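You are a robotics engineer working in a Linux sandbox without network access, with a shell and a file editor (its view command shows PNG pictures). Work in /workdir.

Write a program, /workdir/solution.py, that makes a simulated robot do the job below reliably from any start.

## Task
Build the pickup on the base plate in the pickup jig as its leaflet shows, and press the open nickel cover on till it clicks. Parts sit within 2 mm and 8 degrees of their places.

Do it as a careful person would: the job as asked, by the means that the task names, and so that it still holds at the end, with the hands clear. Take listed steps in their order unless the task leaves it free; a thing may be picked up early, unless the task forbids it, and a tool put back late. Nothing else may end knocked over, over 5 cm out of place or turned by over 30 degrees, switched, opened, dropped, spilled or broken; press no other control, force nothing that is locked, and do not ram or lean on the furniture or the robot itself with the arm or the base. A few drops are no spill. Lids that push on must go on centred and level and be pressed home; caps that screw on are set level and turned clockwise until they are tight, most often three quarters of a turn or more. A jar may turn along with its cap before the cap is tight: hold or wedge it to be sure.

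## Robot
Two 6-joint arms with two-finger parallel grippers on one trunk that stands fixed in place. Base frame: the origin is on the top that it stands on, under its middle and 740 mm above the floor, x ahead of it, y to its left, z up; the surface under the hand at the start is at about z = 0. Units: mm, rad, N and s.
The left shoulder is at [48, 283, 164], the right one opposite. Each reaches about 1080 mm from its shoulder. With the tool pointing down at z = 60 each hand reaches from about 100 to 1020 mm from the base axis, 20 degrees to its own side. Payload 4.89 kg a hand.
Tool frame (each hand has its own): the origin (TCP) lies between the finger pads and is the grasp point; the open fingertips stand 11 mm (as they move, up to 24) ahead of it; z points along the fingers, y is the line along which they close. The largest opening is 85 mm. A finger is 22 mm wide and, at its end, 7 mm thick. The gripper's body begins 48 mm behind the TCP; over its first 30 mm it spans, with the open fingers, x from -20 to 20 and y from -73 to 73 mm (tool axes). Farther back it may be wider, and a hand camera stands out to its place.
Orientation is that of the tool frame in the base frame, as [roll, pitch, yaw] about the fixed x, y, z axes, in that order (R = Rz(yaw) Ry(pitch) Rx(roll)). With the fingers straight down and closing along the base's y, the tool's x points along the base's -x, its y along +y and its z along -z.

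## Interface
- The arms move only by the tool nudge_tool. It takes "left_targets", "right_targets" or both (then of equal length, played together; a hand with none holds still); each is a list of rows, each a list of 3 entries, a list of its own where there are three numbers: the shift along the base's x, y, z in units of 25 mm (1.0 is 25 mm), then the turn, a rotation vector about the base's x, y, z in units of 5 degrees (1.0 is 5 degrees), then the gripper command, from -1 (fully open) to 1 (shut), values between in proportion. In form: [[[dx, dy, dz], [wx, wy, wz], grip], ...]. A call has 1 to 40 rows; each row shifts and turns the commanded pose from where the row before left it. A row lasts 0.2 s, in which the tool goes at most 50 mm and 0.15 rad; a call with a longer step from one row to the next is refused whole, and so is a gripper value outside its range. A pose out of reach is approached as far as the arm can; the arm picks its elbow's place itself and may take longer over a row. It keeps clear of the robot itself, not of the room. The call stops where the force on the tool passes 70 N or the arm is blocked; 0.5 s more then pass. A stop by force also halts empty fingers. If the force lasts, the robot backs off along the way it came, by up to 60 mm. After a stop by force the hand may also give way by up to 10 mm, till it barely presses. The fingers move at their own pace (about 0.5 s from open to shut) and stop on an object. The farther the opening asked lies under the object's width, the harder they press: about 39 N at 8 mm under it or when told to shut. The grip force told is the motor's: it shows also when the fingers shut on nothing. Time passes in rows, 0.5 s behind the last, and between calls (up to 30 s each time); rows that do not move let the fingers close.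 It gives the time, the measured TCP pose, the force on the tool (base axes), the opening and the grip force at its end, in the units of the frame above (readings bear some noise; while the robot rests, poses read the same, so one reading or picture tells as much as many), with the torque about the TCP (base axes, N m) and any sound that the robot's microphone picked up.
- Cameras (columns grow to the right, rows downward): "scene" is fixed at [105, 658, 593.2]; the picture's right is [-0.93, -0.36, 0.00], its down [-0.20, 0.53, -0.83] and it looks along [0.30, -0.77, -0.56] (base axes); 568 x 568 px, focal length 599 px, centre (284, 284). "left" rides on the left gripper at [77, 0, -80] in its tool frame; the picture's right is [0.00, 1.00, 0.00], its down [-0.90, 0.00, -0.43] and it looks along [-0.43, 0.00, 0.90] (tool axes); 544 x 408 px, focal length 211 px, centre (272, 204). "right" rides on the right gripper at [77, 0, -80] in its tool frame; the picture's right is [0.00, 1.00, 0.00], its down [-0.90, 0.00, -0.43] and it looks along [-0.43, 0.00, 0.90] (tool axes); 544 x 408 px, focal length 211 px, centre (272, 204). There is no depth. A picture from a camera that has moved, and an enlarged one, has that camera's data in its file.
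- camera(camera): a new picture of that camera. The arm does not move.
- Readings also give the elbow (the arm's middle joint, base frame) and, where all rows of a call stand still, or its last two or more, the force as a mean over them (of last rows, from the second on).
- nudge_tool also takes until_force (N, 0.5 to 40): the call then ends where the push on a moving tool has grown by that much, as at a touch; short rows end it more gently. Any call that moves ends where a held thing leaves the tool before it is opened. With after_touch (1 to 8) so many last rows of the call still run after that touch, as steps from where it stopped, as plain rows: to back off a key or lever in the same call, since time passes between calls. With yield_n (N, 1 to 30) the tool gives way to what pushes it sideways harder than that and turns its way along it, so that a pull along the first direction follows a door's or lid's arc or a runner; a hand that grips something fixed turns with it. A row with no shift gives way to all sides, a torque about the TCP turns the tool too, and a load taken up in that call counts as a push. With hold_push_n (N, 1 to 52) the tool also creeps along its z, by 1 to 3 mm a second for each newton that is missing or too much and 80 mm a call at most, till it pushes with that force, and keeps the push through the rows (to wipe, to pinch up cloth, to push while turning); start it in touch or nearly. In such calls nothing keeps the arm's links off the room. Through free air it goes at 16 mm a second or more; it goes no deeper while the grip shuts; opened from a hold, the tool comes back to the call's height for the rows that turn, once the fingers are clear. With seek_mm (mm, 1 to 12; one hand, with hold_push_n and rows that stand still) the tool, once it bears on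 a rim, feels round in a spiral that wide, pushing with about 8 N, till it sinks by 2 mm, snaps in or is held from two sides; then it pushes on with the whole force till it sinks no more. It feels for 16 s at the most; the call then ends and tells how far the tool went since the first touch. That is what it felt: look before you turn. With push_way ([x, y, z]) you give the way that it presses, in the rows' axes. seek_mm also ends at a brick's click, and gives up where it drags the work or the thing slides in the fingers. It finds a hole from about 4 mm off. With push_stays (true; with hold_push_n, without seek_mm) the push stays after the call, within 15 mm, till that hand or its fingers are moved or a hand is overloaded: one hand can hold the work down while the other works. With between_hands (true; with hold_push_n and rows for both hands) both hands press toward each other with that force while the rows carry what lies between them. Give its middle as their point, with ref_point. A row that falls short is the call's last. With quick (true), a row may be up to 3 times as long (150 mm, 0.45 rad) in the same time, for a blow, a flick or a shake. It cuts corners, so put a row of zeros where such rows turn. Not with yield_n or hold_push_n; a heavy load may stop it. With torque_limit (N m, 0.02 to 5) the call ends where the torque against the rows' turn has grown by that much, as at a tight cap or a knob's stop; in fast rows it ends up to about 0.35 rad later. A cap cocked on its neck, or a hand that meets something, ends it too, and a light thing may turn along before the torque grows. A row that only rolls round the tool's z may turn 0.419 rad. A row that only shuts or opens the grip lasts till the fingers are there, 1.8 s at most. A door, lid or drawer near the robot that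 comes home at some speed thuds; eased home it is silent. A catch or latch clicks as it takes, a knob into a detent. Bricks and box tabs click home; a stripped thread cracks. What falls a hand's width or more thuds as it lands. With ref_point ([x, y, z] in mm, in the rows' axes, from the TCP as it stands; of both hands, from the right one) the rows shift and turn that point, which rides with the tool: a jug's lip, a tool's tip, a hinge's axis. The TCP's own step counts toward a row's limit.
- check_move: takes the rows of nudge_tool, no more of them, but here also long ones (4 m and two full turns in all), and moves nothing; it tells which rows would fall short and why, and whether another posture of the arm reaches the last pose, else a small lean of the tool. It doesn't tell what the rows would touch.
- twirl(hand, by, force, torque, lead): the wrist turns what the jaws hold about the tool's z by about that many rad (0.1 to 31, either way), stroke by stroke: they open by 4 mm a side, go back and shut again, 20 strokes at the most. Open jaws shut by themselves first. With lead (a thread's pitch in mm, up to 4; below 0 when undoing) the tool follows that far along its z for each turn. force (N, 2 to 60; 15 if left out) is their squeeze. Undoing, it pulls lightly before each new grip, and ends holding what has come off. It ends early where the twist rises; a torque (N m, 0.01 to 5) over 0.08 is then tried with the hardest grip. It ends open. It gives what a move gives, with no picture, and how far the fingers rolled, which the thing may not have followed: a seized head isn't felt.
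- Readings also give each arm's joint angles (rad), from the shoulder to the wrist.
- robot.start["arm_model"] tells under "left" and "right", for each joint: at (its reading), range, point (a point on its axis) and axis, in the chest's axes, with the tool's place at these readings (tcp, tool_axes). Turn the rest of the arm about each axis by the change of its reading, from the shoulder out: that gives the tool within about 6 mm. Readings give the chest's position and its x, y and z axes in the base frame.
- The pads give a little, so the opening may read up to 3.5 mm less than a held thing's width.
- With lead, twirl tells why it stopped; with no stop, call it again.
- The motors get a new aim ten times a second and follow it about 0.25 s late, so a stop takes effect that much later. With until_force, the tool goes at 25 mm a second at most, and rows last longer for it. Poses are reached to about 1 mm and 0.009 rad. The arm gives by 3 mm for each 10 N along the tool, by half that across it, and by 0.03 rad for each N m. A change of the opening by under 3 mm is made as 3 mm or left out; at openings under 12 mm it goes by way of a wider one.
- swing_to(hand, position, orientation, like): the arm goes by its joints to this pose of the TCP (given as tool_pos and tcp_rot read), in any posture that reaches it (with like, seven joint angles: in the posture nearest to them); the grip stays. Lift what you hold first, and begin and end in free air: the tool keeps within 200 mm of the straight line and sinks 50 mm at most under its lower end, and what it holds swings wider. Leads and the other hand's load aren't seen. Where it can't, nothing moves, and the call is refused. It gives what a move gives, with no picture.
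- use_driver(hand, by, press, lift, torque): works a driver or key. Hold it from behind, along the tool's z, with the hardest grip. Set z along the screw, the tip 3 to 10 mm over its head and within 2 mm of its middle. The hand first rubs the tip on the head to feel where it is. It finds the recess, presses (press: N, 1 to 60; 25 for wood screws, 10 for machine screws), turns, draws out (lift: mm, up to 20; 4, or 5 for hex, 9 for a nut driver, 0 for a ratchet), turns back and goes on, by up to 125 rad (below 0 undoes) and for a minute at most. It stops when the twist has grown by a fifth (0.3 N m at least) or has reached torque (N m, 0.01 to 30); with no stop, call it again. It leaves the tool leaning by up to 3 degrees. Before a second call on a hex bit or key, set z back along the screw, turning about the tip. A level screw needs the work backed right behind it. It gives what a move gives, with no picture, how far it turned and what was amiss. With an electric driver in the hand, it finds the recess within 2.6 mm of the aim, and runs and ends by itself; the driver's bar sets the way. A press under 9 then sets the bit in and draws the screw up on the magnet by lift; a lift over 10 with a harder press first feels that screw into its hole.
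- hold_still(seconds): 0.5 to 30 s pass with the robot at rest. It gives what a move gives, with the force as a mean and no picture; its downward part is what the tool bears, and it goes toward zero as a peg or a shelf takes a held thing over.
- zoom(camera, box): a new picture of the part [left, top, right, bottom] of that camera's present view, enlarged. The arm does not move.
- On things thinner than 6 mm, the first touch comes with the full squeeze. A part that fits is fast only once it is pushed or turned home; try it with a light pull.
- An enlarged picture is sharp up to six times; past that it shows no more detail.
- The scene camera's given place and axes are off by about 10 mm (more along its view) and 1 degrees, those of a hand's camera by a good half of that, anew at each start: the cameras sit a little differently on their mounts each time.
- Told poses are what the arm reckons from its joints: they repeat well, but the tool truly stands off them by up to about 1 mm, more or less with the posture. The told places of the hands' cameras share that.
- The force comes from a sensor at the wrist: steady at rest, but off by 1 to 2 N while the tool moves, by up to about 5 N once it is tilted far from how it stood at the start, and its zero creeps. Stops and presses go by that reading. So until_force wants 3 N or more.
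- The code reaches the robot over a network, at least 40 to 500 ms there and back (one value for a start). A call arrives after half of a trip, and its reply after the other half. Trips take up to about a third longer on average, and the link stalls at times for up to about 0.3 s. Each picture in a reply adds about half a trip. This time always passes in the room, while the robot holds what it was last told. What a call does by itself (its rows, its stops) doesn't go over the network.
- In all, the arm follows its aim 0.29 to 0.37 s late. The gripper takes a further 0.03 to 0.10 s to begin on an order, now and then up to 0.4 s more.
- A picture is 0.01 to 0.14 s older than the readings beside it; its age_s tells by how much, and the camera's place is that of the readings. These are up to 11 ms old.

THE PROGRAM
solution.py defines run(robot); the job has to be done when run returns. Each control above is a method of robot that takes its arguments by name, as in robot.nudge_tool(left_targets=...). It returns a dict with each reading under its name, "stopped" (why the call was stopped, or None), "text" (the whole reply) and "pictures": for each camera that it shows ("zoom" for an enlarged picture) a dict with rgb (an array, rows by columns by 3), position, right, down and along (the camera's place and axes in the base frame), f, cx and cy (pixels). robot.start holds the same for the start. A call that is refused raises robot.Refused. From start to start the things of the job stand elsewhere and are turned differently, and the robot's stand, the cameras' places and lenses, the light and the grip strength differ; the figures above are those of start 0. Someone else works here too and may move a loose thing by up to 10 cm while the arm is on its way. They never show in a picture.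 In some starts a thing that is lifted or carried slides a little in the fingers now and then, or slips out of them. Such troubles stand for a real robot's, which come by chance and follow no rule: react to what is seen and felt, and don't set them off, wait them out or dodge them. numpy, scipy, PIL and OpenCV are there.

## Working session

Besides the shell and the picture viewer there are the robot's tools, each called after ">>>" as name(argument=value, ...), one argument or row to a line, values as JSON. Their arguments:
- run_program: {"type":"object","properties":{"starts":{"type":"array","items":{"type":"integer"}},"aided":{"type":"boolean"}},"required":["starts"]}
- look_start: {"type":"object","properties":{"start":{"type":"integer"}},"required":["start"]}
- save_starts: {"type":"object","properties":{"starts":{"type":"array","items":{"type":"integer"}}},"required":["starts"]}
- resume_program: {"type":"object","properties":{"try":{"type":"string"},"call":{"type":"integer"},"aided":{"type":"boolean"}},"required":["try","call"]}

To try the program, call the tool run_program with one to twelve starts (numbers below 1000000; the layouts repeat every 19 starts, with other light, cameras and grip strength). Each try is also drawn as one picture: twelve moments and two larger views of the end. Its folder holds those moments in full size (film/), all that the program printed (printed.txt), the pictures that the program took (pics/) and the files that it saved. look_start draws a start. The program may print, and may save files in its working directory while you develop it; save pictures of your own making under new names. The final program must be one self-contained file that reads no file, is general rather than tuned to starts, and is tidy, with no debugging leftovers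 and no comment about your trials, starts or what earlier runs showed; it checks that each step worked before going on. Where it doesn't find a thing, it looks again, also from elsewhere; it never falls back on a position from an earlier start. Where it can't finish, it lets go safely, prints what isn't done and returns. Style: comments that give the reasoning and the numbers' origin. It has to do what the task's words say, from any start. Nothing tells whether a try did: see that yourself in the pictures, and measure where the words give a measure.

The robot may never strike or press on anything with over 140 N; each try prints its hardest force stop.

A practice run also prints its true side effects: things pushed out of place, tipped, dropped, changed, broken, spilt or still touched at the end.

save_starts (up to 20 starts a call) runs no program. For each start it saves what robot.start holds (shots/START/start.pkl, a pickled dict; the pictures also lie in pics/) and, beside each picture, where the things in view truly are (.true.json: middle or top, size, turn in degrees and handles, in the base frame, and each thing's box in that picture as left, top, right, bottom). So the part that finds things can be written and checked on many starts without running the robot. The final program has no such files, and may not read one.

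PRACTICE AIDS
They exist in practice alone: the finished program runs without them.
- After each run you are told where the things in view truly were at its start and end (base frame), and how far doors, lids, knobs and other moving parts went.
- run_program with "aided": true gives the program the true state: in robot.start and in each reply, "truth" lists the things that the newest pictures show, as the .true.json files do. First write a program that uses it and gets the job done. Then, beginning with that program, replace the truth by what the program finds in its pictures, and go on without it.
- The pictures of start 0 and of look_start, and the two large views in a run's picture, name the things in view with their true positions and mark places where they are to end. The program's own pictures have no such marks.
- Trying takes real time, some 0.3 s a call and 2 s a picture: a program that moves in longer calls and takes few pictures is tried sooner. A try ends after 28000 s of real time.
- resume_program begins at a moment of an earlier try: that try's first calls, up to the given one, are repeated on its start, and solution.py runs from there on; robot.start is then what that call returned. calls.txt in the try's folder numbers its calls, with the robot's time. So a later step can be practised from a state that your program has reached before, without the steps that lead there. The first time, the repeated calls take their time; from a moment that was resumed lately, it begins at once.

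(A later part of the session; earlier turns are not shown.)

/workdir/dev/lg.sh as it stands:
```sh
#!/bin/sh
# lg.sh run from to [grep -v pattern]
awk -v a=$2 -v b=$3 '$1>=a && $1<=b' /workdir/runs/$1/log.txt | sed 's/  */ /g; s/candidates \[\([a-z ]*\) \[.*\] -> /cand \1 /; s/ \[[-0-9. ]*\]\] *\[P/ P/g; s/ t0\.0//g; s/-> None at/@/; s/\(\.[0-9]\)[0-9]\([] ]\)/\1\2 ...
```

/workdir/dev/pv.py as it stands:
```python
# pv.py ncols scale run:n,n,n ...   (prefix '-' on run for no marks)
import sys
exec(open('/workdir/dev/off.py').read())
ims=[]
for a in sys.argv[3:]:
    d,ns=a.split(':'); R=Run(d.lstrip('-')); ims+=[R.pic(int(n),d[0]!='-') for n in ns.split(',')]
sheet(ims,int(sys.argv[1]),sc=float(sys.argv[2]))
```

```bash
cd /workdir && W=170 sh dev/lg.sh 049_start138 0 2000 | sed -n '60,150p'
```

```text
 140 open_to [49.5] @ [344.3 51.2 33.7] F [-0.4 0.3 0.9] w 54.0 q 20.5 
 141 take -> G(-180,0,10)
 141 > put [spacer(12.6, 0)] t=274
 145 match spacer d[1.5 0.0 0.0] s0.8 fit P(378.5 -100.3 78.2 y179.3 t0.4 s0.90)
 145 check_hold [spacer] -> False
 145 put -> False
 145 > park [0] t=283
 145 free_spots [0] -> [[[445.5 -89.6 -0.4] -40.8] [[445.5 -79.6 -0.4] -40.1] [[185.5 -169.6 -0.4] -65.2] [[175.5 -169.6 -0.4] -66.1] [[175.5 -179.6 -0.4] -66.5] [[205.5 
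 146 > set_down [[445.5 -89.6 -0.4] R(y-40.9)] t=283
 149 lower [[445.5 -89.6 39.3]] -> -0.2 at [445.6 -90.7 39.1] F [-0.4 -0.4 1.2] w 54.0 q 20.4 
 150 lower [[445.5 -89.6 17.3] 3.0 0.8] -> 2.4 at [445.3 -90.4 19.8] F [0.0 -0.4 1.2] w 54.0 q 20.0 STOP
 151 open_to [62.0] @ [445.3 -90.4 19.7] F [-0.3 -0.2 1.0] w 62.0 q 0.1 
 156 match plate d[0.0 -0.3 0.0] s0.9 fit P(335.6 -99.9 25.5 y-0.1 s0.88)
 156 match spacer d[-2.1 1.2 0.0] s0.36
 156 seated [spacer(12.6, 0) V156] -> False
 156 > attempt [spacer(12.6, 0)] t=307
 158 cand spacer [[P(436.5 -84.7 3.5 y-40.0 s0.92) [428.0 -87.0 366.0]]]
 162 confirm [spacer P(436.5 -84.7 3.5 y-40.0 s0.92) [428.0 -87.0 366.0]] -> [spacer P(437.6 -84.7 3.5 y-40.8 s1.00) V160 True] m0.9 P(437.6 -84.7 2.8 y-40.8 t1.5 s1.00)
 163 > grasp [G(0,0,10) P(437.6 -84.7 3.5 y-40.8 s1.00)] t=316
 166 open_to [63.0] @ [445.5 -91.2 94.6] F [-0.6 -0.4 0.8] w 62.0 q 0.0 
 167 match spacer d[0.6 0.3 0.0] s0.9 fit P(438.2 -84.4 3.5 y-40.9 s1.00)
 168 lower [[445.8 -90.9 32.5]] -> -0.5 at [445.8 -91.5 32.0] F [-0.7 -0.3 1.4] w 62.0 q 0.0 
 169 match spacer d[0.0 0.3 0.0] s0.9 fit P(438.2 -84.1 3.5 y-40.9 s1.00)
 171 lower [[445.8 -90.7 19.1]] -> 0.2 at [445.6 -91.3 19.4] F [-0.4 -0.8 0.8] w 62.0 q 0.0 
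 172 open_to [49.5] @ [445.8 -91.4 19.9] F [0.1 0.1 1.7] w 54.0 q 20.3 
 173 take -> G(0,0,10)
 173 > put [spacer(12.6, 0)] t=338
 177 match spacer d[0.3 0.0 0.0] s0.9 fit P(378.3 -100.3 78.9 y0.1 t0.2 s0.90)
 179 match spacer d[0.3 -0.6 0.0] s0.9 fit P(378.4 -100.7 56.1 y0.2 t0.2 s0.83)
 180 match plate d[-0.3 0.0 0.0] s0.8 fit P(335.4 -99.7 25.5 y-0.4 s0.90)
 182 line_up [spacer(12.6, 0)] @ [358.0 -100.1 58.5] F [-1.2 -0.4 0.6] w 54.0 q 19.5 
 183 lower [[358.0 -100.0 43.4] 6 0.7] -> 2.4 at [357.9 -100.2 45.9] F [-0.5 -0.1 2.0] w 54.0 q 19.2 STOP
 183 insert [spacer 45.9] -> True
 184 open_to [59.5] @ [357.9 -100.3 45.9] F [-0.4 -0.1 1.3] w 60.0 q 0.3 
 189 match plate d[0.3 -0.3 0.0] s0.8 fit P(335.6 -100.0 25.5 y-0.3 s0.77)
 189 match spacer d[-0.9 -0.6 0.0] s0.8 fit P(347.5 -100.4 29.5 y-0.6 s0.94)
 189 seated [spacer(12.6, 0) V189] -> True
 189 > attempt [black coil(9, 0)] t=365
 189 cand black coil [[P(191.2 -1.2 10.5 y-76.0 s0.94) P(175.2 -71.2 10.5 y16.0 s0.70) [227.6 -96.6 367.2]]]
 193 confirm [black coil P(191.2 -1.2 10.5 y-76.0 s0.94) [227.6 -96.6 367.2]] -> None m0.9 P(191.1 -1.5 11.5 y-75.5 t0.3 s0.92)
 193 cand tipped coil [[P(445.2 -216.2 47.2 y-48.0 s0.72) P(271.2 -434.2 17.2 y-0.0 s0.62) P(363.2 -76.2 47.2 y-0.0 s0.62) P(363.2 -132.2 47.2 y-0.0 s0.60) [316.9 -96.6 3
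 197 confirm [tipped coil P(445.2 -216.2 47.2 y-48.0 s0.72) [405.5 -239.0 363.3]] -> None m0.5 P(450.7 -210.9 21.3 y-43.9 t6.7 s0.49)
 197 cand overturned coil [[P(191.2 -1.2 10.5 y-76.0 s0.94) P(175.2 -71.2 10.5 y16.0 s0.92) P(540.2 -75.2 24.5 y-0.0 s0.74) P(534.2 -58.2 40.5 y-0.0 s0.70) P(305.2 -74.2 
 201 confirm [overturned coil P(191.2 -1.2 10.5 y-76.0 s0.94) [227.6 -96.6 367.2]] -> None m0.9 P(191.2 -1.4 11.4 y-75.5 t0.7 s1.00)
 205 confirm [overturned coil P(175.2 -71.2 10.5 y16.0 s0.92) [227.6 -96.6 367.2]] -> None m0.9 P(175.1 -70.8 11.0 y17.1 t0.2 s1.00)
 209 confirm [overturned coil P(540.2 -75.2 24.5 y-0.0 s0.74) [405.6 -96.9 365.0]] -> [overturned coil P(527.8 -78.0 56.7 y3.3 t12.1 s0.62) V207 False] m0.6 P(527.8 -78.0
 209 > turn_over [[overturned coil P(527.8 -78.0 56.7 y3.3 t12.1 s0.62) V207 False]] t=427
 209 > survey [] t=427
 227 free_spots [170] -> [[[285.6 149.9 -0.4] 2.0] [[275.6 149.9 -0.4] 1.2] [[165.6 -200.0 -0.4] -83.1] [[285.6 159.9 -0.4] -11.3] [[165.6 -190.0 -0.4] -82.7] [[165.6 -21
 229 > grasp [G(-90,0,0) P(527.8 -78.0 56.7 y3.3 t12.1 s0.62)] t=456
 232 open_to [26.7] @ [528.4 -78.2 95.1] F [-0.4 0.0 1.3] w 27.2 q 0.0 
 233 match overturned coil d[-3.6 3.3 0.0] s0.21
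 233 X grasp Lost('the overturned coil is no longer there')
 233 X take Lost('the overturned coil is no longer there')
 233 X turn_over Lost('the overturned coil is no longer there')
 234 open_to [35.2] @ [528.4 -78.2 95.1] F [-0.5 0.0 1.3] w 35.2 q 0.0 
 238 match plate's free half d[-0.6 -0.6 0.0] s0.8 fit P(335.5 -100.1 25.5 y-0.2 s0.81)
 238 match black coil d[1.8 0.9 0.0] s0.17
 238 seated [black coil(9, 0) V238] -> False
 238 > attempt [black coil(9, 0)] t=473
 240 cand black coil []
 240 cand tipped coil []
 240 cand overturned coil [[P(539.6 -54.4 24.5 y-0.0 s0.76) P(538.6 -73.4 24.5 y-0.0 s0.74) [459.0 -76.3 364.6]]]
 244 confirm [overturned coil P(539.6 -54.4 24.5 y-0.0 s0.76) [459.0 -76.3 364.6]] -> [overturned coil P(546.2 -53.3 10.5 y-0.7 s0.79) V242 True] m0.6 P(545.9 -53.4 11.5 
 244 > turn_over [[overturned coil P(546.2 -53.3 10.5 y-0.7 s0.79) V242 True]] t=483
 244 > survey [] t=483
 262 free_spots [170] -> [[[285.5 149.8 -0.4] 2.0] [[275.5 149.8 -0.4] 1.2] [[165.5 -200.1 -0.4] -83.1] [[285.5 159.8 -0.4] -11.3] [[165.5 -190.1 -0.4] -82.7] [[165.5 -21
 264 > grasp [G(0,0,0) P(546.2 -53.3 10.5 y-0.7 s0.79)] t=512
 267 open_to [77.0] @ [545.8 -53.8 95.0] F [-0.5 -0.4 1.2] w 77.2 q 0.1 
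 268 match overturned coil d[1.5 1.2 0.0] s0.38
 268 X grasp Lost('the overturned coil is no longer there')
 268 X take Lost('the overturned coil is no longer there')
 268 X turn_over Lost('the overturned coil is no longer there')
 269 open_to [85.2] @ [545.7 -53.8 94.9] F [-0.4 -0.7 1.4] w 85.2 q 0.0 
 273 match plate's free half d[0.0 0.3 0.0] s0.9 fit P(335.5 -99.9 25.5 y-0.2 s0.82)
 273 match black coil d[1.5 2.4 0.0] s0.19
 273 seated [black coil(9, 0) V273] -> False
 273 > attempt [black coil(9, 0)] t=528
 275 cand black coil []
 275 cand tipped coil []
 275 cand overturned coil [[P(539.3 -54.2 24.5 y-0.0 s0.79) P(539.3 -75.2 24.5 y-0.0 s0.75) [458.7 -54.8 364.8]]]
 279 confirm [overturned coil P(539.3 -54.2 24.5 y-0.0 s0.79) [458.7 -54.8 364.8]] -> None m0.7 P(537.4 -54.3 32.8 y-1.2 t8.4 s0.44)
 283 confirm [overturned coil P(539.3 -75.2 24.5 y-0.0 s0.75) [458.7 -54.8 364.8]] -> [overturned coil P(540.6 -73.2 26.1 y-2.8 t4.9 s0.63) V281 False] m0.6 P(540.6 -73.2
 283 > turn_over [[overturned coil P(540.6 -73.2 26.1 y-2.8 t4.9 s0.63) V281 False]] t=544
 283 > survey [] t=544
 301 free_spots [170] -> [[[185.5 -169.9 -0.4] -80.2] [[175.5 -169.9 -0.4] -81.1] [[175.5 -179.9 -0.4] -81.5] [[205.5 -179.9 -0.4] -93.9] [[195.5 -169.9 -0.4] -94.3] [[20
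 303 > grasp [G(90,0,0) P(540.6 -73.2 26.1 y-2.8 t4.9 s0.63)] t=574
 306 open_to [26.7] @ [541.4 -73.0 94.5] F [-0.5 -0.8 1.1] w 26.8 q 0.2 
 307 match overturned coil d[3.6 -1.5 0.0] s0.32
 307 X grasp Lost('the overturned coil is no longer there')
 307 X take Lost('the overturned coil is no longer there')
```

```bash
cd /workdir && python dev/sm.py 049 700; grep -h "calibrate" runs/049*/log.txt; ls -la --time-style=full-iso runs/049_start138/ | head -5
```

```text
049_start136:  || slug(-5): 326 X put 'part slipped out of fingers'); 331 seatedF; || slug(15): 429 X put 'part slipped out of fingers'); 434 seatedF; || cover: 551 insertF; || : 573 END t=826  ;
049_start137:  || magnet: 77 X put 'part slipped out of fingers'); 82 seatedF; 109 park; 111 X set_down 'part slipped out of fingers'); 116 seatedF; 143 park; 155 seatedF; 176 check_holdF; 176 park; 187 seatedF; || slug(25): 541 turn tumbled slug P(372.4 187.3 2.2 y63.1 t0.0; 572 X set_down 'part slipped out of fingers'); 577 seatedF; 583 turn tumbled slug P(373.6 185.9 2.2 y63.1 t0.0; 625 seatedF; 631 turn tumbled slug P(195.0 97.7 2.2 y1.5 t0.0; 652 seatedF; || : 728 END t=981  ;
049_start138:  || spacer(12.6,0): 145 check_holdF; 145 park; 156 seatedF; || blackcoil(9,0): 209 turn overturned coil P(527.8 -78.0 56.7 y3.3 t12.1; 233 X grasp 'overturned coil is no longer there'); 233 X take 'overturned coil is no longer there'); 238 seatedF; 244 turn overturned coil P(546.2 -53.3 10.5 y-0.7 t0.0; 268 X grasp 'overturned coil is no longer there'); 268 X take 'overturned coil is no longer there'); 273 seatedF; 283 turn overturned coil P(540.6 -73.2 26.1 y-2.8 t4.9; 307 X grasp 'overturned coil is no longer there'); 307 X take 'overturned coil is no longer there'); 312 seatedF; 318 turn overturned coil P(560.4 -77.5 24.1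 y-1.3 t6.8; 342 X grasp 'overturned coil is no longer there'); 342 
049_start139:  || spacer(-12.6,0): 124 seatedF; 141 park; 153 seatedF; || blackcoil(9,0): 235 X grasp 'black coil is no longer there'); 235 X take 'black coil is no longer there'); 241 seatedF; || : 632 END t=806  ;
049_start140:  || : 489 END t=724  ;
049_start141:  || magnet: 75 X put 'part slipped out of fingers'); 80 seatedF; || blackcoil(9,0): 202 check_holdF; 202 park; 213 seatedF; || slug(5): 411 X put 'part slipped out of fingers'); 416 seatedF; 466 turn tumbled slug P(309.0 -20.7 2.6 y-3.1 t0.0; 497 X set_down 'part slipped out of fingers'); 502 seatedF; 512 turn tumbled slug P(307.9 -20.9 2.6 y-3.2 t0.0; 553 seatedF; 559 turn tumbled slug P(174.9 -99.9 2.6 y12.4 t0.0; 580 seatedF; || slug(15): 657 turn tumbled slug P(372.0 2.0 6.2 y-2.6 t44.6; 690 X set_down 'part slipped out of fingers'); 695 seatedF; 701 turn tumbled slug P(278.3 -130.1 2.6 y50.3 t0.0; 772 seatedF; 782 turn tumbled slug P(185.0 9.5 2.6 y4.6 t0.0; 803 seatedF; || slug(25): 10
049_start142:  || magnet: 78 check_holdF; 78 park; 89 seatedF; || spacer(-12.6,0): 141 check_holdF; 141 park; 152 seatedF; || spacer(12.6,0): 205 check_holdF; 205 park; 216 seatedF; || cover: 560 X grasp 'cover is no longer there'); 560 X take 'cover is no longer there'); 566 seatedF; || : 678 END t=1073  ;
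049_start143:  || spacer(-12.6,0): 127 seatedF; 148 park; 160 seatedF; || : 566 END t=886  ;
049_start144:  || spacer(-12.6,0): 110 check_holdF; 110 park; 121 seatedF; || cover: 548 insertF; || : 570 END t=739  ;
049_start145:  || : 475 END t=622  ;
049_start146:  || : 501 END t=879  ;
049_start147:  || cover: 504 insertF; || : 529 END t=916  ;
  36 calibrate [] -> True s0.86
  36 calibrate [] -> True s0.86
  36 calibrate [] -> True s0.86
  36 calibrate [] -> True s0.80
  36 calibrate [] -> True s0.77
  36 calibrate [] -> True s0.84
  36 calibrate [] -> True s0.76
  36 calibrate [] -> True s0.85
  36 calibrate [] -> True s0.78
  36 calibrate [] -> True s0.87
  36 calibrate [] -> True s0.82
  36 calibrate [] -> True s0.86
total 1808
drwxr-xr-x   4 agent agent    4096 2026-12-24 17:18:03.640172328 +0000 .
drwxr-xr-x 158 agent agent    4096 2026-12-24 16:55:14.324114572 +0000 ..
-rw-r--r--   1 agent agent   16663 1970-01-01 00:00:00.000000000 +0000 calls.txt
-rw-r--r--   1 agent agent  450975 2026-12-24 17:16:27.996168294 +0000 ev.pkl
```

```bash
cd /workdir && grep -n "confirm \[black\|candidates \[black" runs/049_start138/log.txt | cut -c1-60,150-420 | head -20; awk '$1>=189 && $1<=209' runs/049_start138/log.txt | sed 's/\[\[\[.*V[0-9]*\]\] [a-z0-9.]*\]//' | cut -c1-500; python dev/pv.py 3 0.9 049_start138:191,193,203,205,207,209
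```

```text
127: 189  candidates [black coil [[[465.24 -340.20 -0.46] V4[315.24 -100.20 -0.46] V51] [[315.24 -340.20 -0.46] V53] [[165.24 -340.20 -0.46] V55] [[165.24 -100.20 -0.46] V57]] inf] -> [[P(191.24 -1.20 10.54 y-76.0 t0.0 s0.94) [227.61 -96.66 367.21]] [P(175.24 -71.20 10.54 y16.0 t0.0 s0.70) [227.61 -96.66 367.21]]]
128: 193  confirm [black coil P(191.24 -1.20 10.54 y-76.0 t0
153: 240  candidates [black coil [[[528.60 -78.40 -0.46] V24
175: 275  candidates [black coil [[[546.30 -53.20 -0.46] V27
198: 314  candidates [black coil [[[541.10 -72.90 -0.46] V31
220: 349  candidates [black coil [[[560.20 -77.80 -0.46] V34
242: 384  candidates [black coil [[[557.50 -60.60 -0.46] V38
266: 421  candidates [black coil [[[553.00 -77.30 -0.46] V42
288: 456  candidates [black coil [[[557.60 -59.40 -0.46] V45
315: 498  candidates [black coil [[[547.10 -80.60 -0.46] V49
337: 533  candidates [black coil [[[562.30 -59.70 -0.46] V53
364: 575  candidates [black coil [[[546.50 -80.70 -0.46] V57
386: 610  candidates [black coil [[[562.60 -59.50 -0.46] V61
413: 652  candidates [black coil [[[548.30 -58.80 -0.46] V65
435: 687  candidates [black coil [[[560.30 -79.40 -0.46] V68
457: 722  candidates [black coil [[[555.80 -61.40 -0.46] V72
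484: 764  candidates [black coil [[[549.60 -78.10 -0.46] V76
 189  match plate d[0.30 -0.30 0.00] s0.88 fit P(335.67 -100.01 25.54 y-0.3 t0.0 s0.77)
 189 inspect  -> V189
 189  match spacer d[-0.90 -0.60 0.00] s0.86 fit P(347.57 -100.41 29.54 y-0.6 t0.0 s0.94)
 189 seated [spacer(12.6, 0) V189] -> True
 189 > attempt [black coil(9, 0)] t=365
 189  candidates [black coil  -> [[P(191.24 -1.20 10.54 y-76.0 t0.0 s0.94) [227.61 -96.66 367.21]] [P(175.24 -71.20 10.54 y16.0 t0.0 s0.70) [227.61 -96.66 367.21]]]
 193  confirm [black coil P(191.24 -1.20 10.54 y-76.0 t0.0 s0.94) [227.61 -96.66 367.21]] -> None m0.94 P(191.17 -1.59 11.59 y-75.5 t0.3 s0.92)
 193  candidates [tipped coil  -> [[P(445.24 -216.20 47.24 y-48.0 t0.0 s0.72) [405.51 -239.05 363.38]] [P(271.24 -434.20 17.24 y-0.0 t0.0 s0.62) [316.14 -239.02 364.09]] [P(363.24 -76.20 47.24 y-0.0 t0.0 s0.62) [316.98 -96.65 366.29]] [P(363.24 -132.20 47.24 y-0.0 t0.0 s0.60) [316.98 -96.65 366.29]]]
 197  confirm [tipped coil P(445.24 -216.20 47.24 y-48.0 t0.0 s0.72) [405.51 -239.05 363.38]] -> None m0.53 P(450.70 -210.93 21.38 y-43.9 t6.7 s0.49)
 197  candidates [overturned coil  -> [[P(191.24 -1.20 10.54 y-76.0 t0.0 s0.94) [227.61 -96.66 367.21]] [P(175.24 -71.20 10.54 y16.0 t0.0 s0.92) [227.61 -96.66 367.21]] [P(540.24 -75.20 24.54 y-0.0 t0.0 s0.74) [405.60 -96.97 365.00]] [P(534.24 -58.20 40.54 y-0.0 t0.0 s0.70) [405.60 -96.97 365.00]] [P(305.24 -74.20 40.54 y-0.0 t0.0 s0.61) [316.98 -96.65 366.29]] [P(266.24 35.80 10.54 y-0.0 t0.0 s0.61) [227.61 -96.66 367.21]]]
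 201  confirm [overturned coil P(191.24 -1.20 10.54 y-76.0 t0.0 s0.94) [227.61 -96.66 367.21]] -> None m0.98 P(191.23 -1.43 11.47 y-75.5 t0.7 s1.00)
 205  confirm [overturned coil P(175.24 -71.20 10.54 y16.0 t0.0 s0.92) [227.61 -96.66 367.21]] -> None m0.90 P(175.15 -70.82 11.04 y17.1 t0.2 s1.00)
 209  confirm [overturned coil P(540.24 -75.20 24.54 y-0.0 t0.0 s0.74) [405.60 -96.97 365.00]] -> [overturned coil P(527.83 -78.03 56.74 y3.3 t12.1 s0.62) V207 False] m0.67 P(527.83 -78.03 56.74 y3.3 t12.1 s0.62)
 209  > turn_over [[overturned coil P(527.83 -78.03 56.74 y3.3 t12.1 s0.62) V207 False]] t=427
 209   > survey [] t=427
```

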